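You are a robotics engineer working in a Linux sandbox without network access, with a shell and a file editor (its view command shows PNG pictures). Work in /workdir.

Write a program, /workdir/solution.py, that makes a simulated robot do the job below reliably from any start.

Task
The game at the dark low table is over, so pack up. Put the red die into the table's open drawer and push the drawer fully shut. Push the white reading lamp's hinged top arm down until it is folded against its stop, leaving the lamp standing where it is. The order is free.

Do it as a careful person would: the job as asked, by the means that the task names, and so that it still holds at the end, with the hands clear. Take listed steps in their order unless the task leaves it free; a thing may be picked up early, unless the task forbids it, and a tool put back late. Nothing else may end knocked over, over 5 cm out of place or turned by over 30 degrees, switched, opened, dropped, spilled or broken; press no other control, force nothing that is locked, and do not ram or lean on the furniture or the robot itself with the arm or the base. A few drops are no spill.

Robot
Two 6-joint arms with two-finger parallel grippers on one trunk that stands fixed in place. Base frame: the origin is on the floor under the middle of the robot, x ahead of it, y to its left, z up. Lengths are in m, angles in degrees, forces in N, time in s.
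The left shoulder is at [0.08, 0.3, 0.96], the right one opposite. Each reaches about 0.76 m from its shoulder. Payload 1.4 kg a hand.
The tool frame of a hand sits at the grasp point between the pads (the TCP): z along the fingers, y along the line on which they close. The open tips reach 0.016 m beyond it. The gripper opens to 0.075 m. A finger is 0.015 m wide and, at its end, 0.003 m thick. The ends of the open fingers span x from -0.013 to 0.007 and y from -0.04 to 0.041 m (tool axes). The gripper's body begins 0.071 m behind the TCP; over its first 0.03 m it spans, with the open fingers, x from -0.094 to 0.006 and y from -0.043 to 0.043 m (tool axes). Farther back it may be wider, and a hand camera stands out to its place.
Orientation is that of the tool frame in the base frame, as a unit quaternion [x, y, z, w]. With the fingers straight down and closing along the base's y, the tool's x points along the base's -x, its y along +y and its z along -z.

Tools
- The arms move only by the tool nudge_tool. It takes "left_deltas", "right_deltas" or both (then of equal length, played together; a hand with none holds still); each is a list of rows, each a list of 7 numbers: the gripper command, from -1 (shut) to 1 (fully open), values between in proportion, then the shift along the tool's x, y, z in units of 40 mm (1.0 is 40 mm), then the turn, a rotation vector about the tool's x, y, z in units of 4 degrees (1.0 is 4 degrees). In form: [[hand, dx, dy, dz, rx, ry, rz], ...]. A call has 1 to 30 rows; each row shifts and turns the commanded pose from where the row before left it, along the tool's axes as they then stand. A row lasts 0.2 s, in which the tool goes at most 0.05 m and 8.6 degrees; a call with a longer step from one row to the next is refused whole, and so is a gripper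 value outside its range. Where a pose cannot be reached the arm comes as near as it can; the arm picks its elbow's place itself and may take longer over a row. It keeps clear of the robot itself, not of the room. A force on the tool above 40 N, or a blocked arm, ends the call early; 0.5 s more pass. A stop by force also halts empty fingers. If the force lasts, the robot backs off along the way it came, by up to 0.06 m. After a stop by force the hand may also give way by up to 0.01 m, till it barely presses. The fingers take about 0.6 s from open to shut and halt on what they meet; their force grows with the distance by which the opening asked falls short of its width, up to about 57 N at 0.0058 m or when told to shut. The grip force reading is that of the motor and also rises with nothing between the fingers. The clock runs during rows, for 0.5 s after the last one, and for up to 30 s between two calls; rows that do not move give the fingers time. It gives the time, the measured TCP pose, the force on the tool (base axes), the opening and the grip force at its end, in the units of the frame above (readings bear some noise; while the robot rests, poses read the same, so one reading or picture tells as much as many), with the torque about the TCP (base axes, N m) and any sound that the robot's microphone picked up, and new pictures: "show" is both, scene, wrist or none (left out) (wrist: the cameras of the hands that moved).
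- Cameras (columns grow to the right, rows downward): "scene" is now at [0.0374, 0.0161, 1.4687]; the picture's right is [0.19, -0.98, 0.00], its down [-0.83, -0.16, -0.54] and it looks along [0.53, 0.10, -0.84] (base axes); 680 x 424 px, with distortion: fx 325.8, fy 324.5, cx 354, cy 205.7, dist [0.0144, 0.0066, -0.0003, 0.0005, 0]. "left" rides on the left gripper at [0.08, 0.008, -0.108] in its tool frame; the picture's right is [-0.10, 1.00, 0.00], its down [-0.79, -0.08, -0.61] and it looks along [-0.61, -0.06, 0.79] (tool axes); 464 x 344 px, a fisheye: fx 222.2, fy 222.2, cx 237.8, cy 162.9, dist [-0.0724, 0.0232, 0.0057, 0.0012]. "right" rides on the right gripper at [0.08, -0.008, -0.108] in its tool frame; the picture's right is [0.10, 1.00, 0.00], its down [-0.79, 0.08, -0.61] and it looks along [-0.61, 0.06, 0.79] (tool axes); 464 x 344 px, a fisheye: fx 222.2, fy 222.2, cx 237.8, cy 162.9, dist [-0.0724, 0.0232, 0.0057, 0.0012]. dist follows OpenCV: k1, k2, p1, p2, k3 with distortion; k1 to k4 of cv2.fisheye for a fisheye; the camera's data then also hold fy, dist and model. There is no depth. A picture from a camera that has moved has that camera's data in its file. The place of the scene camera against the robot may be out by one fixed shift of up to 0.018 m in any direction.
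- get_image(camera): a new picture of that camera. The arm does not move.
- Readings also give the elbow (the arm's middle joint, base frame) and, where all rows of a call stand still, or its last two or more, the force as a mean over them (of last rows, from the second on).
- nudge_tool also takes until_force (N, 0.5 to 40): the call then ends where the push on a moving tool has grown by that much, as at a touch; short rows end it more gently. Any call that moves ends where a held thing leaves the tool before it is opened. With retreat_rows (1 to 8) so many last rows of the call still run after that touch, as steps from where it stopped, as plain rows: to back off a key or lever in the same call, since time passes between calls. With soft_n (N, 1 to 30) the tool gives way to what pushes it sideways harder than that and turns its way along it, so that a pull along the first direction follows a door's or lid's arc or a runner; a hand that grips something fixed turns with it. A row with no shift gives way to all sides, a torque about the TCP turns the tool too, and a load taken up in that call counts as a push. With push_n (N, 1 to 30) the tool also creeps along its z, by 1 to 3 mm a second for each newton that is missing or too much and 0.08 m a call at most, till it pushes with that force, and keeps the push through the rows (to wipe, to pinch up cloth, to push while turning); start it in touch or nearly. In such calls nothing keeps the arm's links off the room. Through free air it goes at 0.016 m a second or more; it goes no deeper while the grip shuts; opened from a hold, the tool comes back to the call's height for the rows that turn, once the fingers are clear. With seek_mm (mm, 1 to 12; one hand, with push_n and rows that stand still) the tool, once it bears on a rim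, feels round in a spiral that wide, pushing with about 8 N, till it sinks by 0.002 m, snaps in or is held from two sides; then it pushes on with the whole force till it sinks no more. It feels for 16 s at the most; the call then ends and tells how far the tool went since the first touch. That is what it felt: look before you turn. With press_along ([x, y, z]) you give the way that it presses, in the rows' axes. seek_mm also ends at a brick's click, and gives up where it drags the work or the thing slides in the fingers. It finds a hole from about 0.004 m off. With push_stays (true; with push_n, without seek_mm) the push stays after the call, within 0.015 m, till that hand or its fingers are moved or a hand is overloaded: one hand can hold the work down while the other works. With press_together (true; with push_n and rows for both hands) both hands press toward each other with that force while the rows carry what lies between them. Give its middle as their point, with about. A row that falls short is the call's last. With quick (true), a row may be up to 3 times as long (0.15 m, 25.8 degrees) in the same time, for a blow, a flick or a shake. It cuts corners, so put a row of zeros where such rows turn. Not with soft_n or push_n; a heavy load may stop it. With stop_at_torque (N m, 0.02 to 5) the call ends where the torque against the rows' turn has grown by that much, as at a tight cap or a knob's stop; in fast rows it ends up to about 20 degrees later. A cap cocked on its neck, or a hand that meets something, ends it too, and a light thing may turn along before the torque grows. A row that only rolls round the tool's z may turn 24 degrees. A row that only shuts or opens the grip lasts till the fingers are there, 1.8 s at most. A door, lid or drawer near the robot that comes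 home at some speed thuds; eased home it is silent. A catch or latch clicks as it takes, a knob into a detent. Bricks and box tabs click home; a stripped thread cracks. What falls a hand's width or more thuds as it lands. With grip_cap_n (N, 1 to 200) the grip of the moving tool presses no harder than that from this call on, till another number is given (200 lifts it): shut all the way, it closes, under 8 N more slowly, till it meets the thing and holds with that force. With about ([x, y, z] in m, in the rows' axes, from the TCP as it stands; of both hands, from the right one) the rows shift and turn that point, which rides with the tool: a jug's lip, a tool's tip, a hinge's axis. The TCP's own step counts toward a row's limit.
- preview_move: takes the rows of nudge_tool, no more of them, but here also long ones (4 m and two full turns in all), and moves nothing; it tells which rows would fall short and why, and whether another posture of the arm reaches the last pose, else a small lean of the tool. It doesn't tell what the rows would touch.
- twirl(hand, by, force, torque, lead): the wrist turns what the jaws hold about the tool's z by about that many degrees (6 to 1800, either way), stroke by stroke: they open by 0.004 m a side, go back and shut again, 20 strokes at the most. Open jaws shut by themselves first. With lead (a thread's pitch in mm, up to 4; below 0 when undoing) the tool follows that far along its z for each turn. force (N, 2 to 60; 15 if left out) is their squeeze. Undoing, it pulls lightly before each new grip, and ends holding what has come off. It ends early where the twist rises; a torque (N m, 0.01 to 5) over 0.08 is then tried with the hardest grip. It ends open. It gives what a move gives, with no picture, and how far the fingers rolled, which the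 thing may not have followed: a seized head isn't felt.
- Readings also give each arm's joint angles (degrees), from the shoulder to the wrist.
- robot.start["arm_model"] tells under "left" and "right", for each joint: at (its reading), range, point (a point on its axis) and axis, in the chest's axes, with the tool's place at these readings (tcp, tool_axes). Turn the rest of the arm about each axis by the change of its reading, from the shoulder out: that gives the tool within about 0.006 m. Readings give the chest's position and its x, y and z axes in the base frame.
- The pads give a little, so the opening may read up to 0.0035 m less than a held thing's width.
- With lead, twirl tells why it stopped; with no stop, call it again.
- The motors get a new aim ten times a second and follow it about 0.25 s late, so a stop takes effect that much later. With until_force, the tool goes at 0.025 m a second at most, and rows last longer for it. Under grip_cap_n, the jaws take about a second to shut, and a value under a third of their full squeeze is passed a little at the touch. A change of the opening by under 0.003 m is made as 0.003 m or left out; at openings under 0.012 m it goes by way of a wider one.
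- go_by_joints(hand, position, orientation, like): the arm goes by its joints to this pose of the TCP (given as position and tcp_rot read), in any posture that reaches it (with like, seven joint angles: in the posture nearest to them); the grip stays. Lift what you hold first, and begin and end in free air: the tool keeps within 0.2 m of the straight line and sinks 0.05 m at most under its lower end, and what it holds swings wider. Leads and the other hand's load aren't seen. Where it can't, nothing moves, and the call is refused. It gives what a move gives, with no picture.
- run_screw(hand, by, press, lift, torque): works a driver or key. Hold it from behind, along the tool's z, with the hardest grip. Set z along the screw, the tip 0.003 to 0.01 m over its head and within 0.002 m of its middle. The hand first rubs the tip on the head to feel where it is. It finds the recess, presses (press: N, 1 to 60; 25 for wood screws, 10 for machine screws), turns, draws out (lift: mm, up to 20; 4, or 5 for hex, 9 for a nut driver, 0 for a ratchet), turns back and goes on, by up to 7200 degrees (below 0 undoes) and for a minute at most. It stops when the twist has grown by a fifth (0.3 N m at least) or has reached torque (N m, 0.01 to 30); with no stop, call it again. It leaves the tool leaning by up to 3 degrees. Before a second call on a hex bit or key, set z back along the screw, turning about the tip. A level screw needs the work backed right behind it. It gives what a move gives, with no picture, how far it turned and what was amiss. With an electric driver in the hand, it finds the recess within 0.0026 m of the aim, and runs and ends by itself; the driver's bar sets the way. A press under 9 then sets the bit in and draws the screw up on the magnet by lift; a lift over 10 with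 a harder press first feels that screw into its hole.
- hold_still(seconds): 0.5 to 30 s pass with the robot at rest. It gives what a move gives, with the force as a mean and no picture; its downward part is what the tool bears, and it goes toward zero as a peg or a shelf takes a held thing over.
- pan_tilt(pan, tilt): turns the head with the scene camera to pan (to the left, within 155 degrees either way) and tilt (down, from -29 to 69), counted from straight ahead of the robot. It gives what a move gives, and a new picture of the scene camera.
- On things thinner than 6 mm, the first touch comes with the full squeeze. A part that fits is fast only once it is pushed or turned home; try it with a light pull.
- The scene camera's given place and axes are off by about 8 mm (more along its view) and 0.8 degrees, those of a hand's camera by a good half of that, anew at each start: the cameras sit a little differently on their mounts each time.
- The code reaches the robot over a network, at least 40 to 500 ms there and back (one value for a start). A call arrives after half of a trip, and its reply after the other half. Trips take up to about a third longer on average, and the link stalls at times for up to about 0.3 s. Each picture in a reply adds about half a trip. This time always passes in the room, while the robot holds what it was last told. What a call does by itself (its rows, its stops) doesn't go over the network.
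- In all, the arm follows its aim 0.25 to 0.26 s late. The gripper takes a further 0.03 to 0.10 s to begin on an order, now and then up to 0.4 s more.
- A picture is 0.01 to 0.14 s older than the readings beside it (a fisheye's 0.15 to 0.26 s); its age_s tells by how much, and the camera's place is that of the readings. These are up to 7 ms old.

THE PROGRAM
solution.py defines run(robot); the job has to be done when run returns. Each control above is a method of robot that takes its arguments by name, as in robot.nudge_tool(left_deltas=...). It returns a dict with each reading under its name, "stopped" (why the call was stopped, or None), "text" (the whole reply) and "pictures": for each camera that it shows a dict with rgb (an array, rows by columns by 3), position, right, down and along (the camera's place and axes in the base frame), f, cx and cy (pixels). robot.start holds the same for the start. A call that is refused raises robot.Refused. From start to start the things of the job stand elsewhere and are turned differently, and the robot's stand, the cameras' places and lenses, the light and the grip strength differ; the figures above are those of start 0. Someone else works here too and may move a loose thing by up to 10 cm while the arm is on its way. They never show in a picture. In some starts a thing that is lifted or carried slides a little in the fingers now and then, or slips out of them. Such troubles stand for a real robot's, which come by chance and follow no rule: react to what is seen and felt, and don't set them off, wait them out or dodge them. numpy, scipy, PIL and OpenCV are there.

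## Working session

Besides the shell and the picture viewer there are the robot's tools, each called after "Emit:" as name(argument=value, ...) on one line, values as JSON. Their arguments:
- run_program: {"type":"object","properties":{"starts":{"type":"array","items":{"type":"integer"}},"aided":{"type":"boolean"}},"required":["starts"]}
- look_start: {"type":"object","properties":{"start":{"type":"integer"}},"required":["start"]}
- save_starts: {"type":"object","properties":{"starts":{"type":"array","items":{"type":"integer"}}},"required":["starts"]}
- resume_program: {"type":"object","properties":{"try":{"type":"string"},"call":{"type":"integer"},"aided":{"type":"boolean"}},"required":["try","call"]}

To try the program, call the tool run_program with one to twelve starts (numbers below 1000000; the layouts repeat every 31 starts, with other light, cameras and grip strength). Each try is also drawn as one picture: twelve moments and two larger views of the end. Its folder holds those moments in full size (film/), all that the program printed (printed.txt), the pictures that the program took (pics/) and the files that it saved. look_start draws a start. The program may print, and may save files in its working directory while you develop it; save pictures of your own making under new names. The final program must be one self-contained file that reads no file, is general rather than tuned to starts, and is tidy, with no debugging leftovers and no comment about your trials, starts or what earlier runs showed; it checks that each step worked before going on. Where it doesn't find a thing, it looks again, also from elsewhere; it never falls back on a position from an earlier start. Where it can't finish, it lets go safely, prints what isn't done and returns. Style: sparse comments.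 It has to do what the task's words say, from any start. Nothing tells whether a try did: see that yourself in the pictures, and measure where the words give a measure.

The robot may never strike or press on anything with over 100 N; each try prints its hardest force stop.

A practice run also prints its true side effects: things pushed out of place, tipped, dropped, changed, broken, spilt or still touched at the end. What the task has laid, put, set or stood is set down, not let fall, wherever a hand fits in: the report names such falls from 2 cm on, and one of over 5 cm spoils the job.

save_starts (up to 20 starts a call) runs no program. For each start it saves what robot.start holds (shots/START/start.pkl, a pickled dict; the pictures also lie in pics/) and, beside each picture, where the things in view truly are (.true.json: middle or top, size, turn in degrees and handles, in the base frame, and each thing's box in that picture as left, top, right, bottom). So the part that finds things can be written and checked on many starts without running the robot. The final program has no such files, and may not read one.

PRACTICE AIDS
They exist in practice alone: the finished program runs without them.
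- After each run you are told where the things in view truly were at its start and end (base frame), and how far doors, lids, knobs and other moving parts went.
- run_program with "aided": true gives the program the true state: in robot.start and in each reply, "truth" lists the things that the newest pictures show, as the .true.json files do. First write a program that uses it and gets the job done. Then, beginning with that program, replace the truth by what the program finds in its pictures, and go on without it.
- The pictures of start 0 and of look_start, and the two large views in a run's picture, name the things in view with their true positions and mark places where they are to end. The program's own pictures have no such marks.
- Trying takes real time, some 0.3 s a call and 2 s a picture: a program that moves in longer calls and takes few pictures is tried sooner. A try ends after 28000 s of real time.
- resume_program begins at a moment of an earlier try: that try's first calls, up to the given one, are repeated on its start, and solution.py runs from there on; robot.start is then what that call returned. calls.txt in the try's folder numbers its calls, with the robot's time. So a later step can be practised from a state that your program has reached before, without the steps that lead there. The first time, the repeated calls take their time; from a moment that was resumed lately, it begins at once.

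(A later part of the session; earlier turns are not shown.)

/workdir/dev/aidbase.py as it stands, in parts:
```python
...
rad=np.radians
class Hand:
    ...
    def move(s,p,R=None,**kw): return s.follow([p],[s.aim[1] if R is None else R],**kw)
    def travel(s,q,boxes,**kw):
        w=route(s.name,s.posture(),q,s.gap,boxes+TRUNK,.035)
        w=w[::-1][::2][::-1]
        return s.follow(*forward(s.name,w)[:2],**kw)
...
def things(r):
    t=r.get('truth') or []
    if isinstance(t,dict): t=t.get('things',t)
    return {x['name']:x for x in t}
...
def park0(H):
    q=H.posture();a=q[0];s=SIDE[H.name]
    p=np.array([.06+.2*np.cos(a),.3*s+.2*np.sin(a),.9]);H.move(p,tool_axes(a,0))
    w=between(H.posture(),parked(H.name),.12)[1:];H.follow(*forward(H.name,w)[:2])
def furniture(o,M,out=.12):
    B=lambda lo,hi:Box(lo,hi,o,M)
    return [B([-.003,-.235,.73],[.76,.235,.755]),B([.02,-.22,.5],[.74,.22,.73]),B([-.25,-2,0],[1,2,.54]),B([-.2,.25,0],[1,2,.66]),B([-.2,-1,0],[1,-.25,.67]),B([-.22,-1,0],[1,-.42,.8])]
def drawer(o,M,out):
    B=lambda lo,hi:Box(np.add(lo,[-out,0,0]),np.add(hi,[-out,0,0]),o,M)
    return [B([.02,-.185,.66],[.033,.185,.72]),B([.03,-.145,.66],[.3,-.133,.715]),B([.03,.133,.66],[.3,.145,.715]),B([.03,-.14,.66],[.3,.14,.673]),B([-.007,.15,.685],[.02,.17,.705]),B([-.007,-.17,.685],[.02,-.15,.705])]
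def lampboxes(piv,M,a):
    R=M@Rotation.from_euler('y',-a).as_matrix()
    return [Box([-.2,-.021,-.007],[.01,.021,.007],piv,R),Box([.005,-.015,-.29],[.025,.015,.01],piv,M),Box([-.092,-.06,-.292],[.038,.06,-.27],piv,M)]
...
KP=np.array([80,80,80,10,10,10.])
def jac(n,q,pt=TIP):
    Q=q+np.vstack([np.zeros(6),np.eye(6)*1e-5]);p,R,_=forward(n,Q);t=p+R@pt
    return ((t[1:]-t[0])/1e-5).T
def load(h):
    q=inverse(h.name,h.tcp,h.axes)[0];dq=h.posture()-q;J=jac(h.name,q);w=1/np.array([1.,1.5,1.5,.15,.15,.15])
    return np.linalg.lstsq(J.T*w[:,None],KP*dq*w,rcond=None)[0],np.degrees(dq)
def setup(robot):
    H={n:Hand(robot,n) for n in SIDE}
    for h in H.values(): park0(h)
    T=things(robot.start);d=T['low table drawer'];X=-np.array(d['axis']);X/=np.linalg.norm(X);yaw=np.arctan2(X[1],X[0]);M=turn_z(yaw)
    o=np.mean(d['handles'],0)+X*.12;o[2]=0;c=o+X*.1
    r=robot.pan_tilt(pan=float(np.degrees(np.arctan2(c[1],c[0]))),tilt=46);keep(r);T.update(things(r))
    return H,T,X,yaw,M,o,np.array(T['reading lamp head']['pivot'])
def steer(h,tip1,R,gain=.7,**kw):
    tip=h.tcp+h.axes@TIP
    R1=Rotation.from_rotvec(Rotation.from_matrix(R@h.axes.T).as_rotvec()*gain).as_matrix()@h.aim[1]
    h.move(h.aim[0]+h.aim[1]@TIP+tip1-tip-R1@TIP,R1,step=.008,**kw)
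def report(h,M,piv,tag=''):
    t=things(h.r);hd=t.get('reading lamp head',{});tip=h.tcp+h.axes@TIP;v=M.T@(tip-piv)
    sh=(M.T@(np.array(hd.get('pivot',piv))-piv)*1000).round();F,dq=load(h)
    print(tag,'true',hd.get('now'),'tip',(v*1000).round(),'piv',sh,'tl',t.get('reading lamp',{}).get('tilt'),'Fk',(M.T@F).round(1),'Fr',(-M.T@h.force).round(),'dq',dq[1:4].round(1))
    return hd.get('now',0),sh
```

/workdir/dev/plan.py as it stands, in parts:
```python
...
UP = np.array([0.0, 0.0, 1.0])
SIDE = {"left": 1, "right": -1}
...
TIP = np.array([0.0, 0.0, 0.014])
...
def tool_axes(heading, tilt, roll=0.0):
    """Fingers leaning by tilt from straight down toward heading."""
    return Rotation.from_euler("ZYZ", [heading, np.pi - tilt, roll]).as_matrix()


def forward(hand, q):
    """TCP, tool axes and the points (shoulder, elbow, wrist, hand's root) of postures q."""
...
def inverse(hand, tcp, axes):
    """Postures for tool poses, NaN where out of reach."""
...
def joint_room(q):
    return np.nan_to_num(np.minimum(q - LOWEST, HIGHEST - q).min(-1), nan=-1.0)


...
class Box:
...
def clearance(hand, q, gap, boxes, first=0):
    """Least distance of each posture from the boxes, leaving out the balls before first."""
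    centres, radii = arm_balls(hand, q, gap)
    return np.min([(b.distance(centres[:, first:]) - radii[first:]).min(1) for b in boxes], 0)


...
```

View /workdir/pics/m.png

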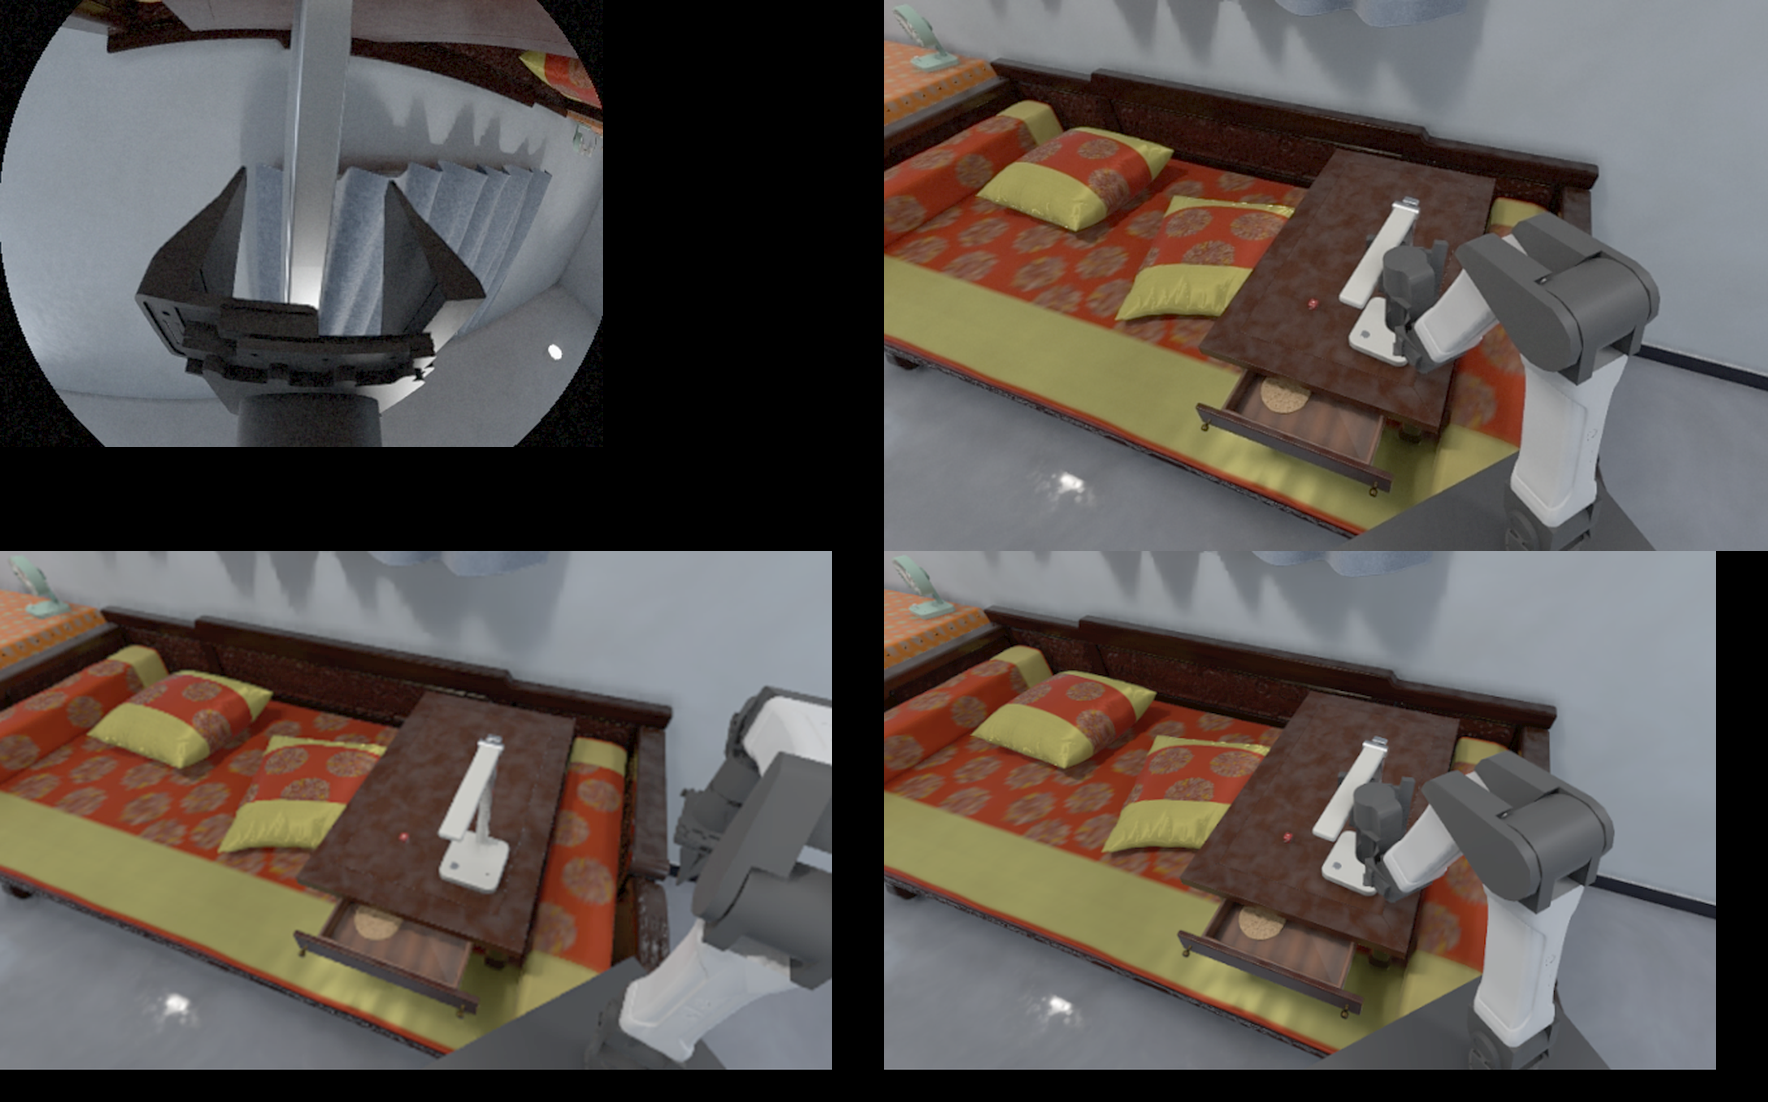

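```bash
cd /workdir/dev
cat > aid6.py <<'E'
def loaded(n,tcp,R,F):
    q=inverse(n,tcp,R)[0];J=jac(n,q,np.zeros(3));p,R,_=forward(n,q+J.T@F/KP);return p[0],R[0]
def run(robot):
    H,T,X,yaw,M,o,piv=setup(robot);room=furniture(o,M);n='right';h=H[n];h.gap=.07
    rho=.18;obs=room+drawer(o,M,.12)
    at=lambda a:piv-rho*(X*np.cos(a)+UP*np.sin(a))
    def ax(a):
        for t in range(int(25+np.degrees(a)*.55),92,2):
            R=tool_axes(yaw,rad(t));q=inverse(n,at(a),R)
            if joint_room(q)[0]>.1: return R
        return R
    R=ax(0);P=at(0)
    h.travel(inverse(n,P-R[:,2]*.06,R)[0],obs+lampboxes(piv,M,0))
    h.move(P,R,step=.015)
    for k in range(2): steer(h,P+R@TIP,R)
    h.gap=0;h.move(h.aim[0],grip_cap_n=18);h.move(h.aim[0],tag='grip',show='both');report(h,M,piv)
    v=M.T@(h.tcp-piv);rho=np.hypot(v[0],v[2]);a0=np.arctan2(-v[2],-v[0]);print(rho,a0)
    off=h.aim[0]-h.tcp;tau=.3;goal=a0;t0=None
    for k in range(40):
        v=M.T@(h.tcp-piv);a=np.arctan2(-v[2],-v[0])
        tau=np.clip(tau+(goal-a)*3,.3,2.2) if k else tau
        goal=a+rad(4)
        # force through base point u
        g=np.array([rho*np.cos(goal),-rho*np.sin(goal)]);u=.05
        d=np.array([u,-.292])-g;f=d*tau/-(g[0]*d[1]-g[1]*d[0])
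        if f[1]<-7.5 and goal>rad(25): f=np.array([-(tau/rho-7.5*np.cos(goal))/np.sin(goal),-7.5])
        F=-X*f[0]+UP*f[1];p,R=loaded(n,at(goal),ax(goal),F)
        h.move(p,R,step=.01,show='scene')
        now,sh=report(h,M,piv,'tau %.2f f %s a %.0f lag %.0f'%(tau,f.round(1),np.degrees(a),1000*np.linalg.norm(h.aim[0]-h.tcp)))
        b=things(h.r).get('reading lamp',{}).get('centre')
        if np.linalg.norm(sh)>35 or now<-85.5 or h.r['stopped']: break
    h.move(h.tcp,h.axes,step=.01);h.gap=.07;h.move(h.aim[0]);h.move(h.aim[0]-h.axes[:,2]*.05,show='scene');report(h,M,piv,'end')
E
cat plan.py aidbase.py aid6.py > ../solution.py
```

```text
(no output)
```

Emit:
run_program(starts=[8], aided=true)

```text
start 8: the program ran to its end; ended at 48 s after 36 calls; force stops 0; side effects: none; picture: runs/012_start8/film.png
truly, at the start (base frame, m): dice middle [0.585, -0.058, 0.763], turned -155.0 degrees; low table drawer middle [0.497, -0.152, 0.683], slid to 0.12 (shut 0.0, open 0.22); reading lamp head middle [0.569, -0.252, 1.047], turned to -0.0 degrees (shut -86.0, open 0.0); reading lamp key middle [0.592, -0.219, 0.776], slid to -0.0 (shut 0.0, open 0.001); coaster middle [0.48, -0.092, 0.676], turned -90.0 degrees; reading lamp middle [0.628, -0.252, 0.905], turned -90.0 degrees
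truly, at the end (base frame, m): dice middle [0.585, -0.058, 0.763], turned -155.0 degrees; low table drawer middle [0.497, -0.152, 0.683], slid to 0.12 (shut 0.0, open 0.22); reading lamp head middle [0.6, -0.25, 0.982], turned to -49.5 degrees (shut -86.0, open 0.0); reading lamp middle [0.63, -0.251, 0.905], turned -92.0 degrees; reading lamp key middle [0.595, -0.217, 0.776], slid to -0.0 (shut 0.0, open 0.001); coaster middle [0.48, -0.092, 0.676], turned -90.0 degrees; low table middle [0.849, -0.152, 0.632], turned -90.0 degrees
truly, parts that move: low table drawer slides from 0 (shut) to 220 (open) mm: 120 at the start, 120 to 120 on the way, 120 at the end; reading lamp head turns from -86 (shut) to 0 (open) degrees: -0 at the start, -49.5 to -0 on the way, -49.5 at the end; reading lamp key slides from 0 (shut) to 1 (open) mm: -0 at the start, -0 to -0 on the way, -0 at the end
1.2]
tau 1.47 f [-3.7 -7.8] a 3 lag 32 true -1.6 tip [-171.   -2.  -24.] piv [0. 0. 0.] tl 0 Fk [  4.8   0.3 -10.8] Fr [10.  0. -8.] dq [-3.8  1.3 -1.1]
tau 1.63 f [-4.1 -8.6] a 4 lag 29 true -4.5 tip [-170.   -1.  -33.] piv [0. 0. 0.] tl 0 Fk [ 4.4  0.1 -9.7] Fr [  2.  -0. -10.] dq [-3.2  1.4 -1.2]
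tau 1.70 f [-4.3 -8.8] a 7 lag 27 true -8.0 tip [-169.   -1.  -44.] piv [0. 0. 0.] tl 0 Fk [ 4.6  0.  -9.2] Fr [  2.   0. -11.] dq [-2.8  1.7 -1.6]
tau 1.72 f [-4.4 -8.8] a 10 lag 28 true -11.4 tip [-167.   -0.  -54.] piv [0. 0. 0.] tl 0 Fk [ 4.8  0.  -9.3] Fr [  2.   1. -10.] dq [-2.8  1.7 -1.3]
tau 1.75 f [-4.5 -8.8] a 14 lag 28 true -14.8 tip [-164.   -0.  -65.] piv [0. 0. 0.] tl 0 Fk [ 5.   0.  -9.3] Fr [  3.   0. -10.] dq [-2.7  1.7 -1.1]
tau 1.77 f [-4.6 -8.8] a 17 lag 28 true -18.7 tip [-160.   -1.  -76.] piv [0. 0. 0.] tl 0 Fk [ 5. -0. -9.] Fr [ 4. -0. -9.] dq [-2.5  1.8 -0.8]
tau 1.78 f [-7.3 -7.5] a 21 lag 17 true -22.9 tip [-151.   -0.  -86.] piv [4. 0. 0.] tl 1 Fk [ 6.9  0.1 -7.4] Fr [ 1.  0. -9.] dq [-2.1  1.  -3.6]
tau 1.78 f [-6.9 -7.5] a 25 lag 19 true -26.7 tip [-142.   -1.  -93.] piv [8. 0. 1.] tl 2 Fk [ 6.2  0.  -7.5] Fr [ 2. -0. -9.] dq [-2.3  0.9 -1.9]
tau 1.80 f [-6.9 -7.5] a 29 lag 23 true -29.2 tip [-137.   -0. -100.] piv [10.  0.  1.] tl 2 Fk [ 7.4  0.  -8.7] Fr [ 5.  0. -7.] dq [-2.6  1.2 -1.9]
tau 1.86 f [-7.4 -7.5] a 32 lag 23 true -31.8 tip [-130.   -0. -106.] piv [12.  0.  1.] tl 2 Fk [ 7.8  0.  -8.7] Fr [ 6. -0. -8.] dq [-2.6  1.1 -1.8]
tau 1.93 f [-7.8 -7.5] a 34 lag 22 true -34.7 tip [-124.    0. -112.] piv [14.  0.  1.] tl 3 Fk [ 7.4  0.1 -8.2] Fr [ 3. -0. -9.] dq [-2.6  0.7 -1. ]
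tau 1.97 f [-8.1 -7.5] a 37 lag 24 true -37.5 tip [-115.   -0. -116.] piv [19.  0.  1.] tl 4 Fk [ 7.5  0.1 -8.4] Fr [ 5. -1. -8.] dq [-2.8  0.5 -0.4]
tau 2.02 f [-8.4 -7.5] a 40 lag 26 true -40.3 tip [-107.   -0. -122.] piv [23. -1.  1.] tl 5 Fk [ 7.9  0.2 -8.2] Fr [ 8.  0. -8.] dq [-2.5  0.9 -0.5]
tau 2.06 f [-8.7 -7.5] a 44 lag 28 true -43.1 tip [ -99.    0. -127.] piv [27. -1.  2.] tl 5 Fk [ 8.8  0.2 -8.7] Fr [ 4. -2. -8.] dq [-2.7  0.9 -0.2]
tau 2.10 f [-9.  -7.5] a 47 lag 29 true -46.1 tip [ -90.    0. -132.] piv [30. -1.  2.] tl 6 Fk [ 8.1  0.2 -8.1] Fr [ 6.  0. -8.] dq [-2.5  0.7  0.6]
tau 2.11 f [-9.1 -7.5] a 51 lag 31 true -49.3 tip [ -80.    0. -138.] piv [35. -1.  2.] tl 7 Fk [ 8.1  0.3 -8.3] Fr [ 5. -1. -7.] dq [-2.6  0.5  1.5]
end true -49.5 tip [-119.   -1. -112.] piv [1. 0. 0.] tl 0 Fk [-3.1 -0.4  1.9] Fr [-4.  0. -0.] dq [0.5 0.3 0.8]
```

```bash
cd /workdir/dev; cat > aid7.py <<'E'
def loaded(n,tcp,R,F):
    q=inverse(n,tcp,R)[0];J=jac(n,q,np.zeros(3));p,R,_=forward(n,q+J.T@F/KP);return p[0],R[0]
def run(robot):
    H,T,X,yaw,M,o,piv=setup(robot);room=furniture(o,M)
    rho=.18;obs=room+drawer(o,M,.12)
    at=lambda a:piv-rho*(X*np.cos(a)+UP*np.sin(a))
    def ax(n,a):
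        best=None
        for dy in (0,5,-5,10,-10,15,-15,20,-20):
            for t in np.arange(max(25,np.degrees(a)-22),92,1):
                R=tool_axes(yaw+rad(dy),rad(t));q=inverse(n,at(a),R)
                if joint_room(q)[0]>.08:
                    c=abs(dy)*2+t+abs(q[0,4])*10
                    if best is None or c<best[0]: best=(c,R,dy,t)
                    break
        return best
    cost={n:sum((ax(n,rad(a)) or [1e3])[0] for a in (0,30,60,70)) for n in SIDE};n=min(cost,key=cost.get);h=H[n];h.gap=.07
    R=ax(n,0)[1];P=at(0)
    h.travel(inverse(n,P-R[:,2]*.06,R)[0],obs+lampboxes(piv,M,0))
    h.move(P,R,step=.015)
    for k in range(2): steer(h,P+R@TIP,R)
    h.gap=0;h.move(h.aim[0],grip_cap_n=18);h.move(h.aim[0],tag='grip',show='both');report(h,M,piv)
    v=M.T@(h.tcp-piv);rho=np.hypot(v[0],v[2]);a0=np.arctan2(-v[2],-v[0]);print(rho,a0)
    tau=.4;goal=a0;out=[]
    for k in range(45):
        v=M.T@(h.tcp-piv);a=np.arctan2(-v[2],-v[0])
        tau=np.clip(tau+(goal-a)*3,.3,2.4) if k else tau
        goal=a+rad(4)
        g=np.array([rho*np.cos(goal),-rho*np.sin(goal)]);b=ax(n,goal)
        if b is None: print('no reach');break
        for u in np.arange(.04,-.07,-.01):
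            d=np.array([u,-.292])-g;f=d*tau/-(g[0]*d[1]-g[1]*d[0])
            F=-X*f[0]+UP*f[1];p,R=loaded(n,at(goal),b[1],F)
            if np.linalg.norm(p-h.tcp)<.095 and f[1]>-18: break
        h.move(p,R,step=.01,show='scene')
        t=things(h.r);hd=t.get('reading lamp head',{});sh=(M.T@(np.array(hd.get('pivot',piv))-piv)*1000).round();now=hd.get('now',0)
        out.append('a%.0f true%.0f tau%.1f u%.0f f%.0f,%.0f lag%.0f t%.0f,%d p%.0f,%.0f'%(np.degrees(a),-now,tau,u*1e3,*f,1000*np.linalg.norm(h.aim[0]-h.tcp),b[3],b[2],sh[0],sh[1]))
        if np.linalg.norm(sh)>35 or now<-85.5 or h.r['stopped']: break
    print(n,'\n'.join(out[::-1][::3][::-1]))
    h.move(h.tcp,h.axes,step=.01);h.gap=.07;h.move(h.aim[0]);h.move(h.aim[0]-h.axes[:,2]*.05,show='scene');report(h,M,piv,'end')
E
cat plan.py aidbase.py aid7.py > ../solution.py
```

```text
(no output)
```

Emit:
run_program(starts=[8,0,22,3], aided=true)

```text
start 8: the program ran to its end; ended at 60 s after 45 calls; force stops 0; side effects: none; picture: runs/013_start8/film.png
truly, at the start (base frame, m): dice middle [0.585, -0.058, 0.763], turned -155.0 degrees; low table drawer middle [0.497, -0.152, 0.683], slid to 0.12 (shut 0.0, open 0.22); reading lamp head middle [0.569, -0.252, 1.047], turned to -0.0 degrees (shut -86.0, open 0.0); reading lamp key middle [0.592, -0.219, 0.776], slid to -0.0 (shut 0.0, open 0.001); coaster middle [0.48, -0.092, 0.676], turned -90.0 degrees; reading lamp middle [0.628, -0.252, 0.905], turned -90.0 degrees
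truly, at the end (base frame, m): dice middle [0.585, -0.058, 0.763], turned -155.0 degrees; low table drawer middle [0.497, -0.152, 0.683], slid to 0.12 (shut 0.0, open 0.22); reading lamp head middle [0.648, -0.252, 0.962], turned to -86.0 degrees (shut -86.0, open 0.0); reading lamp middle [0.628, -0.252, 0.905], turned -90.0 degrees; reading lamp key middle [0.593, -0.219, 0.776], slid to -0.0 (shut 0.0, open 0.001); coaster middle [0.48, -0.092, 0.676], turned -90.0 degrees; low table middle [0.849, -0.152, 0.632], turned -90.0 degrees; bolster middle [0.846, -0.489, 0.582]
truly, parts that move: low table drawer slides from 0 (shut) to 220 (open) mm: 120 at the start, 120 to 120 on the way, 120 at the end; reading lamp head turns from -86 (shut) to 0 (open) degrees: -0 at the start, -86 to -0 on the way, -86 at the end; reading lamp key slides from 0 (shut) to 1 (open) mm: -0 at the start, -0 to -0 on the way, -0 at the end
grip right t 20.8 lag [-1.6  0.1  0.9] [ 0.2 -0.1 -0.1] F [-4.7 -0.8 -0.4] gap 0.034  []
 true 0.0 tip [-174.   -2.  -16.] piv [-1.  0.  0.] tl 0 Fk [ 0.1 -0.1 -0.4] Fr [5. 1. 0.] dq [-0.5 -0.5  0.1]
0.17942678172446833 0.017278102062183026
None right t 56.1 lag [ 87.1   9.4 133.3] [  1.5 -26.5   0. ] F [-3.2 -1.2  1. ] gap 0.0337 stopped in row 5 (right hand): the arm was blocked; the commanded pose is now the measured one []
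right a1 true0 tau0.4 u40 f-1,-2 lag17 t25,0 p-1,0
a2 true0 tau1.0 u40 f-3,-5 lag27 t25,0 p-1,0
a4 true3 tau1.5 u40 f-4,-8 lag31 t25,0 p-1,0
a9 true10 tau1.9 u40 f-5,-9 lag32 t25,0 p-1,0
a18 true20 tau2.0 u40 f-6,-10 lag30 t25,0 p-1,0
a28 true31 tau2.1 u40 f-6,-10 lag28 t25,0 p-1,0
a41 true44 tau2.1 u40 f-6,-11 lag28 t25,0 p-1,0
a55 true59 tau2.0 u40 f-5,-13 lag55 t37,0 p-1,0
a68 true70 tau1.9 u10 f-6,-16 lag95 t50,0 p-1,0
a78 true80 tau2.0 u-50 f-9,-14 lag81 t60,0 p-1,0
a87 true86 tau2.2 u-70 f-12,-21 lag0 t69,0 p18,0
end true -86.0 tip [ -34.   -5. -182.] piv [-1.  0.  0.] tl 0 Fk [-3.1 -0.1  4. ] Fr [-6.  2.  3.] dq [ 0.9  1.1 -2.7]

start 0: the program ran to its end; ended at 57 s after 40 calls; force stops 0; side effects: none; picture: runs/013_start0/film.png
truly, at the start (base frame, m): dice middle [0.554, 0.221, 0.763], turned 92.0 degrees; inside of the low table drawer top [0.624, -0.016, 0.673], turned -45.0 degrees; low table drawer middle [0.6, -0.039, 0.683], slid to 0.12 (shut 0.0, open 0.22); reading lamp head middle [0.722, -0.059, 1.047], turned to -0.0 degrees (shut -86.0, open 0.0); coaster middle [0.546, -0.008, 0.676], turned -45.0 degrees; cushion middle [0.543, 0.559, 0.564]; reading lamp key middle [0.716, -0.019, 0.776], slid to -0.0 (shut 0.0, open 0.001)
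truly, at the end (base frame, m): dice middle [0.554, 0.221, 0.763], turned 92.0 degrees; low table drawer middle [0.6, -0.039, 0.683], slid to 0.12 (shut 0.0, open 0.22); reading lamp head middle [0.774, 0.005, 0.963], turned to -80.6 degrees (shut -86.0, open 0.0); reading lamp middle [0.763, -0.002, 0.905], turned -58.0 degrees; reading lamp key middle [0.716, 0.007, 0.776], slid to -0.0 (shut 0.0, open 0.001); coaster middle [0.546, -0.008, 0.676], turned -45.0 degrees; low table middle [0.849, 0.21, 0.632], turned -45.0 degrees
truly, parts that move: low table drawer slides from 0 (shut) to 220 (open) mm: 120 at the start, 120 to 120 on the way, 120 at the end; reading lamp head turns from -86 (shut) to 0 (open) degrees: -0 at the start, -80.6 to -0 on the way, -80.6 at the end; reading lamp key slides from 0 (shut) to 1 (open) mm: -0 at the start, -0 to -0 on the way, -0 at the end
grip right t 21.7 lag [ 0.2 -0.5 -2.9] [0.  0.3 0.2] F [-3.7 -1.5 -0.4] gap 0.0338  []
 true -0.0 tip [-167.    0.  -15.] piv [-1. -1.  0.] tl 0 Fk [-0.1 -0.2  0.2] Fr [ 4. -2.  0.] dq [ 0.4  0.2 -0.2]
0.1790428440346053 0.04022468496718077
None right t 53.0 lag [ 43.6   1.2 133.6] [  5.7 -20.2  -0.6] F [-13.5  -5.6   3.1] gap 0.0334 stopped in row 4 (right hand): the arm was blocked; the commanded pose is now the measured one []
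right a3 true0 tau0.6 u40 f-2,-3 lag36 t56,0 p-1,-1
a3 true2 tau1.2 u40 f-3,-6 lag53 t55,0 p0,0
a9 true10 tau1.5 u40 f-4,-8 lag58 t54,0 p0,0
a20 true21 tau1.6 u40 f-4,-8 lag53 t52,0 p1,-1
a32 true34 tau1.6 u40 f-4,-8 lag56 t53,0 p1,-1
a45 true46 tau1.5 u40 f-4,-8 lag68 t57,0 p1,-1
a56 true58 tau1.6 u20 f-5,-9 lag86 t63,0 p1,-1
a69 true70 tau1.5 u-40 f-6,-8 lag85 t75,0 p1,-0
a81 true81 tau1.5 u-70 f-8,-10 lag0 t88,-20 p10,4
end true -80.6 tip [ -45.   27. -195.] piv [10.  4.  0.] tl 0 Fk [-11.5   3.7   4.7] Fr [-11.   5.   4.] dq [ 0.9  0.9 -2.8]

start 22: the program ran to its end; ended at 53 s after 42 calls; force stops 0; side effects: none; picture: runs/013_start22/film.png
truly, at the start (base frame, m): dice middle [0.619, -0.047, 0.763], turned -79.0 degrees; low table drawer middle [0.6, -0.18, 0.683], slid to 0.12 (shut 0.0, open 0.22); reading lamp head middle [0.722, -0.2, 1.047], turned to -0.0 degrees (shut -86.0, open 0.0); coaster middle [0.546, -0.15, 0.676], turned -45.0 degrees; reading lamp key middle [0.716, -0.16, 0.776], slid to -0.0 (shut 0.0, open 0.001); cushion middle [0.543, 0.417, 0.564]; reading lamp middle [0.764, -0.158, 0.905], turned -45.0 degrees
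truly, at the end (base frame, m): dice middle [0.619, -0.047, 0.763], turned -79.0 degrees; low table drawer middle [0.6, -0.18, 0.683], slid to 0.12 (shut 0.0, open 0.22); reading lamp head middle [0.773, -0.149, 0.963], turned to -80.7 degrees (shut -86.0, open 0.0); reading lamp key middle [0.716, -0.16, 0.776], slid to -0.0 (shut 0.0, open 0.001); reading lamp middle [0.764, -0.158, 0.905], turned -45.0 degrees; coaster middle [0.546, -0.15, 0.676], turned -45.0 degrees; low table middle [0.849, 0.068, 0.632], turned -45.0 degrees; bolster middle [1.085, -0.172, 0.582]
truly, parts that move: low table drawer slides from 0 (shut) to 220 (open) mm: 120 at the start, 120 to 120 on the way, 120 at the end; reading lamp head turns from -86 (shut) to 0 (open) degrees: -0 at the start, -80.7 to -0 on the way, -80.7 at the end; reading lamp key slides from 0 (shut) to 1 (open) mm: -0 at the start, -0 to -0 on the way, -0 at the end
grip right t 20.8 lag [ 0.3 -1.1 -3.5] [0.1 0.1 0.1] F [-3.4  0.  -0.3] gap 0.034  []
 true -0.0 tip [-166.   -2.  -16.] piv [0. 0. 0.] tl 0 Fk [-0.7  0.3 -0.1] Fr [ 2. -2.  0.] dq [-0.3 -1.3  0.9]
0.17807002835963165 0.051125760029228376
None right t 49.9 lag [ 58.3 -30.1 124.8] [  1.3 -21.   -2.2] F [ 0.7 -0.1  0.3] gap 0.0335 stopped in row 4 (right hand): the arm was blocked; the commanded pose is now the measured one []
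right a3 true0 tau0.4 u40 f-1,-2 lag26 t56,0 p0,0
a4 true0 tau1.0 u40 f-3,-5 lag48 t56,0 p0,0
a5 true2 tau1.6 u40 f-4,-8 lag63 t56,0 p0,0
a12 true12 tau1.8 u40 f-5,-9 lag62 t53,0 p0,0
a23 true23 tau1.9 u40 f-5,-9 lag59 t52,0 p0,0
a35 true35 tau1.9 u40 f-5,-9 lag62 t52,0 p0,0
a46 true47 tau1.9 u40 f-5,-11 lag75 t54,0 p0,0
a59 true59 tau1.9 u10 f-6,-11 lag88 t60,0 p0,0
a71 true71 tau1.9 u-50 f-8,-10 lag83 t68,0 p0,0
a82 true81 tau1.9 u-70 f-10,-14 lag0 t80,0 p1,-0
end true -80.7 tip [ -53.    2. -194.] piv [ 1. -0.  0.] tl 0 Fk [-1.1  0.3  1.9] Fr [-4.  3.  3.] dq [ 0.3 -0.7 -1.6]

start 3: the program ran to its end; ended at 68 s after 42 calls; force stops 0; side effects: none; picture: runs/013_start3/film.png
truly, at the start (base frame, m): dice middle [0.566, 0.064, 0.763], turned 168.0 degrees; inside of the low table drawer top [0.553, 0.055, 0.673], turned -45.0 degrees; low table drawer middle [0.53, 0.032, 0.683], slid to 0.12 (shut 0.0, open 0.22); reading lamp head middle [0.651, 0.012, 1.047], turned to -0.0 degrees (shut -86.0, open 0.0); coaster middle [0.475, 0.062, 0.676], turned -45.0 degrees; reading lamp key middle [0.645, 0.052, 0.776], slid to -0.0 (shut 0.0, open 0.001); reading lamp middle [0.693, 0.054, 0.905], turned -45.0 degrees; low table middle [0.778, 0.28, 0.632], turned -45.0 degrees
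truly, at the end (base frame, m): dice middle [0.566, 0.064, 0.763], turned 168.0 degrees; low table drawer middle [0.53, 0.032, 0.683], slid to 0.12 (shut 0.0, open 0.22); reading lamp head middle [0.703, 0.066, 0.962], turned to -81.8 degrees (shut -86.0, open 0.0); reading lamp middle [0.692, 0.057, 0.905], turned -48.0 degrees; reading lamp key middle [0.644, 0.057, 0.776], slid to -0.0 (shut 0.0, open 0.001); low table middle [0.778, 0.28, 0.632], turned -45.0 degrees; coaster middle [0.475, 0.062, 0.676], turned -45.0 degrees; bolster middle [1.015, 0.04, 0.582]
truly, parts that move: low table drawer slides from 0 (shut) to 220 (open) mm: 120 at the start, 120 to 120 on the way, 120 at the end; reading lamp head turns from -86 (shut) to 0 (open) degrees: -0 at the start, -81.8 to -0 on the way, -81.8 at the end; reading lamp key slides from 0 (shut) to 1 (open) mm: -0 at the start, -0 to -0 on the way, -0 at the end
grip right t 24.0 lag [-1.7  0.2 -0.1] [0.  0.2 0.5] F [-4.6 -1.3 -0.1] gap 0.0336  []
 true -0.0 tip [-170.    2.  -15.] piv [-1.  1.  0.] tl 0 Fk [ 0.1 -0.3 -0.2] Fr [ 4. -2.  0.] dq [-0.3 -0.5 -0. ]
0.18003092789851408 0.028332256199941622
None right t 63.9 lag [ 62.2  27.1 162.3] [  9.5 -24.    1.8] F [-11.4  -5.6   1.1] gap 0.0314 stopped in row 5 (right hand): the arm was blocked; the commanded pose is now the measured one []
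right a2 true0 tau0.4 u40 f-1,-2 lag24 t44,0 p-1,1
a2 true0 tau1.0 u40 f-3,-5 lag42 t44,0 p-1,1
a3 true2 tau1.6 u40 f-4,-8 lag56 t44,0 p-1,1
a9 true8 tau1.9 u40 f-5,-10 lag59 t42,0 p-1,1
a21 true23 tau1.9 u40 f-5,-9 lag44 t41,0 p1,1
a36 true34 tau1.7 u40 f-5,-9 lag51 t42,0 p1,1
a47 true46 tau1.8 u40 f-5,-10 lag64 t45,0 p1,1
a61 true59 tau1.7 u20 f-5,-11 lag90 t53,0 p1,1
a74 true71 tau1.6 u-40 f-7,-11 lag90 t63,0 p3,1
a86 true82 tau1.6 u-70 f-9,-15 lag0 t78,0 p3,1
end true -81.8 tip [ -34.   16. -196.] piv [2. 2. 0.] tl 0 Fk [-4.   0.1  4.7] Fr [-12.   3.   3.] dq [ 1.9  2.  -4. ]
```

```bash
cd /workdir
grep -rh "out of reach" runs/*/printed.txt | head -5
```

```text
['right hand out of reach, approached as far as the arm can: row 24 (row 24: joint 4 at its end (1 is at the shoulder); short by 0.021 m and 5.0 degrees)']
['right hand out of reach, approached as far as the arm can: row 2 (row 2: joint 4 at its end (1 is at the shoulder); short by 0.018 m and 0.0 degrees)']
['right hand out of reach, approached as far as the arm can: row 24 (row 24: joint 4 at its end (1 is at the shoulder); short by 0.023 m and 5.0 degrees)']
['right hand out of reach, approached as far as the arm can: row 2 (row 2: joint 4 at its end (1 is at the shoulder); short by 0.026 m and 1.0 degrees)']
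```

View /workdir/runs/013_start22/film.png

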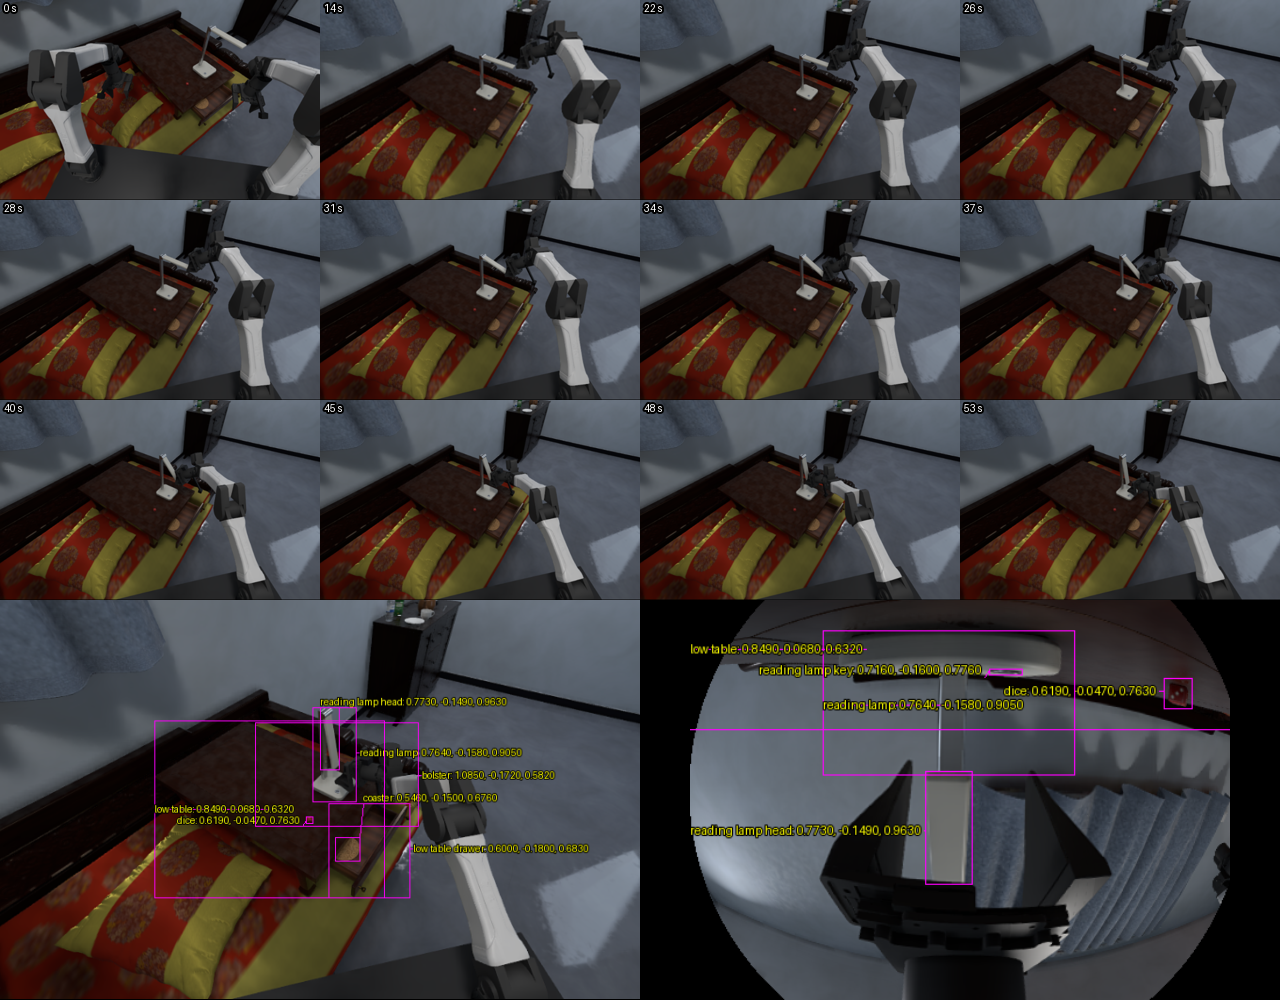

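```bash
cd /workdir/dev; cat > aid8.py <<'E'
def run(robot):
    H={n:Hand(robot,n) for n in SIDE}
    for h in H.values(): park0(h)
    h=H['right'];rng=np.random.default_rng(1);out=[]
    def row(p,R,p1,R1): return [-1,*(R.T@(p1-p)/.04).tolist(),*(np.degrees(Rotation.from_matrix(R.T@R1).as_rotvec())/4).tolist()]
    h.gap=0;h.move(np.array([.4,-.3,.85]),tool_axes(0,rad(40)))
    while len(out)<700:
        p=rng.uniform([.22,-.35,.66],[.55,.15,.72]);R=tool_axes(rng.uniform(-1.2,1.4),rng.uniform(0,1.5),rng.choice([0,1.5,-1.5]));q=inverse('right',p,R)
        if joint_room(q)[0]<.03: continue
        r=robot.preview_move(right_deltas=[row(*h.aim,p,R)])
        if len(out)<3: print(r)
        out.append((p,R,q[0],r['text']))
    pickle.dump(out,open('probe.pkl','wb'))
E
cat plan.py aidbase.py aid8.py > ../solution.py
```

```text
(no output)
```

Emit:
run_program(starts=[0], aided=true)

```text
start 0: the program ran to its end; ended at 122 s after 705 calls; force stops 0; side effects: none; picture: runs/014_start0/film.png
truly, at the start (base frame, m): dice middle [0.554, 0.221, 0.763], turned 92.0 degrees; inside of the low table drawer top [0.624, -0.016, 0.673], turned -45.0 degrees; low table drawer middle [0.6, -0.039, 0.683], slid to 0.12 (shut 0.0, open 0.22); reading lamp head middle [0.722, -0.059, 1.047], turned to -0.0 degrees (shut -86.0, open 0.0); coaster middle [0.546, -0.008, 0.676], turned -45.0 degrees; cushion middle [0.543, 0.559, 0.564]; reading lamp key middle [0.716, -0.019, 0.776], slid to -0.0 (shut 0.0, open 0.001)
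truly, at the end (base frame, m): dice middle [0.554, 0.221, 0.763], turned 92.0 degrees; inside of the low table drawer top [0.624, -0.016, 0.673], turned -45.0 degrees; low table drawer middle [0.6, -0.039, 0.683], slid to 0.12 (shut 0.0, open 0.22); reading lamp head middle [0.722, -0.059, 1.047], turned to -0.0 degrees (shut -86.0, open 0.0); coaster middle [0.546, -0.008, 0.676], turned -45.0 degrees; reading lamp key middle [0.716, -0.019, 0.776], slid to -0.0 (shut 0.0, open 0.001)
truly, parts that move: low table drawer slides from 0 (shut) to 220 (open) mm: 120 at the start, 120 to 120 on the way, 120 at the end; reading lamp head turns from -86 (shut) to 0 (open) degrees: -0 at the start, -0 to -0 on the way, -0 at the end; reading lamp key slides from 0 (shut) to 1 (open) mm: -0 at the start, -0 to -0 on the way, -0 at the end
'size': [0.1, 0.1, 0.006], 'yaw': -45.0, 'tilt': 0, 'foot_top_z': [0.673, 0.679]}, {'name': 'reading lamp key', 'centre': [0.716, -0.019, 0.776], 'handles': [[0.716, -0.019, 0.777]], 'moves': 'slides', 'axis': [0.0, 0.0, -1.0], 'now': -0.0, 'shut_open': [0.0, 0.001]}], 'pictures': {}}
{'stopped': None, 'text': 'every row is in reach', 'every row is in reach': '', 'truth': [{'name': 'dice', 'centre': [0.554, 0.221, 0.763], 'size': [0.016, 0.016, 0.016], 'yaw': 92.0, 'tilt': 0, 'foot_top_z': [0.755, 0.771]}, {'name': 'inside of the low table drawer', 'top': [0.624, -0.016, 0.673], 'size': [0.256, 0.27], 'yaw': -45.0}, {'name': 'low table drawer', 'centre': [0.6, -0.039, 0.683], 'handles': [[0.384, -0.029, 0.695], [0.61, -0.256, 0.695]], 'moves': 'slides', 'axis': [-0.71, -0.71, 0.0], 'now': 0.12, 'shut_open': [0.0, 0.22]}, {'name': 'reading lamp head', 'centre': [0.722, -0.059, 1.047], 'handles': [[0.662, -0.118, 1.047]], 'moves': 'turns',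 'axis': [-0.71, 0.71, 0.0], 'pivot': [0.782, 0.002, 1.047], 'now': -0.0, 'shut_open': [-86.0, 0.0]}, {'name': 'coaster', 'centre': [0.546, -0.008, 0.676], 'size': [0.1, 0.1, 0.006], 'yaw': -45.0, 'tilt': 0, 'foot_top_z': [0.673, 0.679]}, {'name': 'reading lamp key', 'centre': [0.716, -0.019, 0.776], 'handles': [[0.716, -0.019, 0.777]], 'moves': 'slides', 'axis': [0.0, 0.0, -1.0], 'now': -0.0, 'shut_open': [0.0, 0.001]}], 'pictures': {}}
{'stopped': None, 'text': 'every row is in reach', 'every row is in reach': '', 'truth': [{'name': 'dice', 'centre': [0.554, 0.221, 0.763], 'size': [0.016, 0.016, 0.016], 'yaw': 92.0, 'tilt': 0, 'foot_top_z': [0.755, 0.771]}, {'name': 'inside of the low table drawer', 'top': [0.624, -0.016, 0.673], 'size': [0.256, 0.27], 'yaw': -45.0}, {'name': 'low table drawer', 'centre': [0.6, -0.039, 0.683], 'handles': [[0.384, -0.029, 0.695], [0.61, -0.256, 0.695]], 'moves': 'slides', 'axis': [-0.71, -0.71, 0.0], 'now': 0.12, 'shut_open': [0.0, 0.22]}, {'name': 'reading lamp head', 'centre': [0.722, -0.059, 1.047], 'handles': [[0.662, -0.118, 1.047]], 'moves': 'turns', 'axis': [-0.71, 0.71, 0.0], 'pivot': [0.782, 0.002, 1.047], 'now': -0.0, 'shut_open': [-86.0, 0.0]}, {'name': 'coaster', 'centre': [0.546, -0.008, 0.676], 'size': [0.1, 0.1, 0.006], 'yaw': -45.0, 'tilt': 0, 'foot_top_z': [0.673, 0.679]}, {'name': 'reading lamp key', 'centre': [0.716, -0.019, 0.776], 'handles': [[0.716, -0.019, 0.777]], 'moves': 'slides', 'axis': [0.0, 0.0, -1.0], 'now': -0.0, 'shut_open': [0.0, 0.001]}], 'pictures': {}}
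```

```bash
cd /workdir/dev; cat > t5.py <<'E'
from plan import *
import pickle,collections,re
D=pickle.load(open('../runs/014_start0/probe.pkl','rb'))
print(collections.Counter(re.sub(r'[\d.]+','#',d[3]) for d in D).most_common(8))
Q=np.array([d[2] for d in D]);body=np.array(['body' in d[3] for d in D]);ok=np.array(['every row' in d[3] for d in D])
for x in (.08,.12,.16,.2,.24):
  for y in (.12,.2,.3,.41):
    c=clearance('right',Q,0,[Box([-.2,-y,0],[x,y,.9])])
    th=np.sort(c[body]); print(x,y,'body max clr',th[-3:].round(3),'ok below that',(c[ok]<th[-1]).sum(), 'ok min',np.sort(c[ok])[:2].round(3))
import matplotlib; matplotlib.use('Agg')
E
python3 t5.py 2>&1 | tail -30
```

```text
[('every row is in reach', 588), ("right hand would fall short: row # (row #: the arm would meet the robot's body; short by # m and # degrees; no clear posture reaches the last pose from here; it does with the tool turned by [-#, #, -#] degrees about the base axes)", 40), ("right hand would fall short: row # (row #: the arm would meet the robot's body; short by # m and # degrees; no clear posture reaches the last pose from here; it does with the tool turned by [-#, #, #] degrees about the base axes)", 24), ("right hand would fall short: row # (row #: the arm would meet the robot's body; short by # m and # degrees; another posture of the arm reaches the last pose)", 14), ("right hand would fall short: row # (row #: the arm would meet the robot's body; short by # m and # degrees; no clear posture reaches the last pose from here)", 13), ("right hand would fall short: row # (row #: the arm would meet the robot's body; short by # m and # degrees; no clear posture reaches the last pose from here; it does with the tool turned by [#, #, #] degrees about the base axes)", 8), ("right hand would fall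 short: row # (row #: the arm would meet the robot's body; short by # m and # degrees; no clear posture reaches the last pose from here; it does with the tool turned by [#, #, -#] degrees about the base axes)", 4), ("right hand would fall short: row # (row #: the arm would meet the robot's body; short by # m and # degrees; no clear posture reaches the last pose from here; it does with the tool turned by [-#, -#, -#] degrees about the base axes)", 4)]
0.08 0.12 body max clr [0.209 0.227 0.228] ok below that 568 ok min [0.044 0.052]
0.08 0.2 body max clr [0.14  0.152 0.176] ok below that 574 ok min [0.03  0.038]
0.08 0.3 body max clr [0.08  0.083 0.083] ok below that 81 ok min [0.03  0.038]
0.08 0.41 body max clr [0.079 0.08  0.083] ok below that 82 ok min [0.03  0.038]
0.12 0.12 body max clr [0.203 0.205 0.218] ok below that 572 ok min [0.019 0.027]
0.12 0.2 body max clr [0.125 0.139 0.144] ok below that 525 ok min [0.008 0.009]
0.12 0.3 body max clr [0.043 0.045 0.072] ok below that 171 ok min [0.001 0.008]
0.12 0.41 body max clr [0.039 0.04  0.043] ok below that 43 ok min [0.001 0.008]
0.16 0.12 body max clr [0.184 0.205 0.216] ok below that 582 ok min [-0.021 -0.011]
0.16 0.2 body max clr [0.115 0.125 0.136] ok below that 539 ok min [-0.022 -0.021]
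0.16 0.3 body max clr [0.025 0.036 0.065] ok below that 279 ok min [-0.039 -0.029]
0.16 0.41 body max clr [-0.001 -0.     0.003] ok below that 30 ok min [-0.039 -0.029]
0.2 0.12 body max clr [0.172 0.205 0.216] ok below that 586 ok min [-0.061 -0.048]
0.2 0.2 body max clr [0.095 0.125 0.136] ok below that 552 ok min [-0.061 -0.052]
0.2 0.3 body max clr [0.025 0.027 0.036] ok below that 219 ok min [-0.069 -0.062]
0.2 0.41 body max clr [-0.04  -0.038 -0.037] ok below that 24 ok min [-0.079 -0.069]
0.24 0.12 body max clr [0.172 0.203 0.216] ok below that 587 ok min [-0.086 -0.084]
0.24 0.2 body max clr [0.092 0.123 0.136] ok below that 573 ok min [-0.101 -0.092]
0.24 0.3 body max clr [-0.007  0.023  0.036] ok below that 314 ok min [-0.102 -0.101]
0.24 0.41 body max clr [-0.077 -0.074 -0.038] ok below that 115 ok min [-0.119 -0.109]
Traceback (most recent call last):
  File "/workdir/dev/t5.py", line 10, in <module>
    import matplotlib; matplotlib.use('Agg')
    ^^^^^^^^^^^^^^^^^
ModuleNotFoundError: No module named 'matplotlib'
```

```bash
cd /workdir
python3 - <<'E'
from PIL import Image
ims=[Image.open(f'shots/{i}/pics/000_right.png').convert('RGB').crop((120,105,360,215)).resize((480,220),Image.LANCZOS).point(lambda v:int(255*(v/255)**.5)) for i in range(0,24)]
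im=Image.new('RGB',(480*4,220*6))
for j,i in enumerate(ims): im.paste(i,((j%4)*480,(j//4)*220))
im.save('pics/m.png')
E
```

```text
(no output)
```

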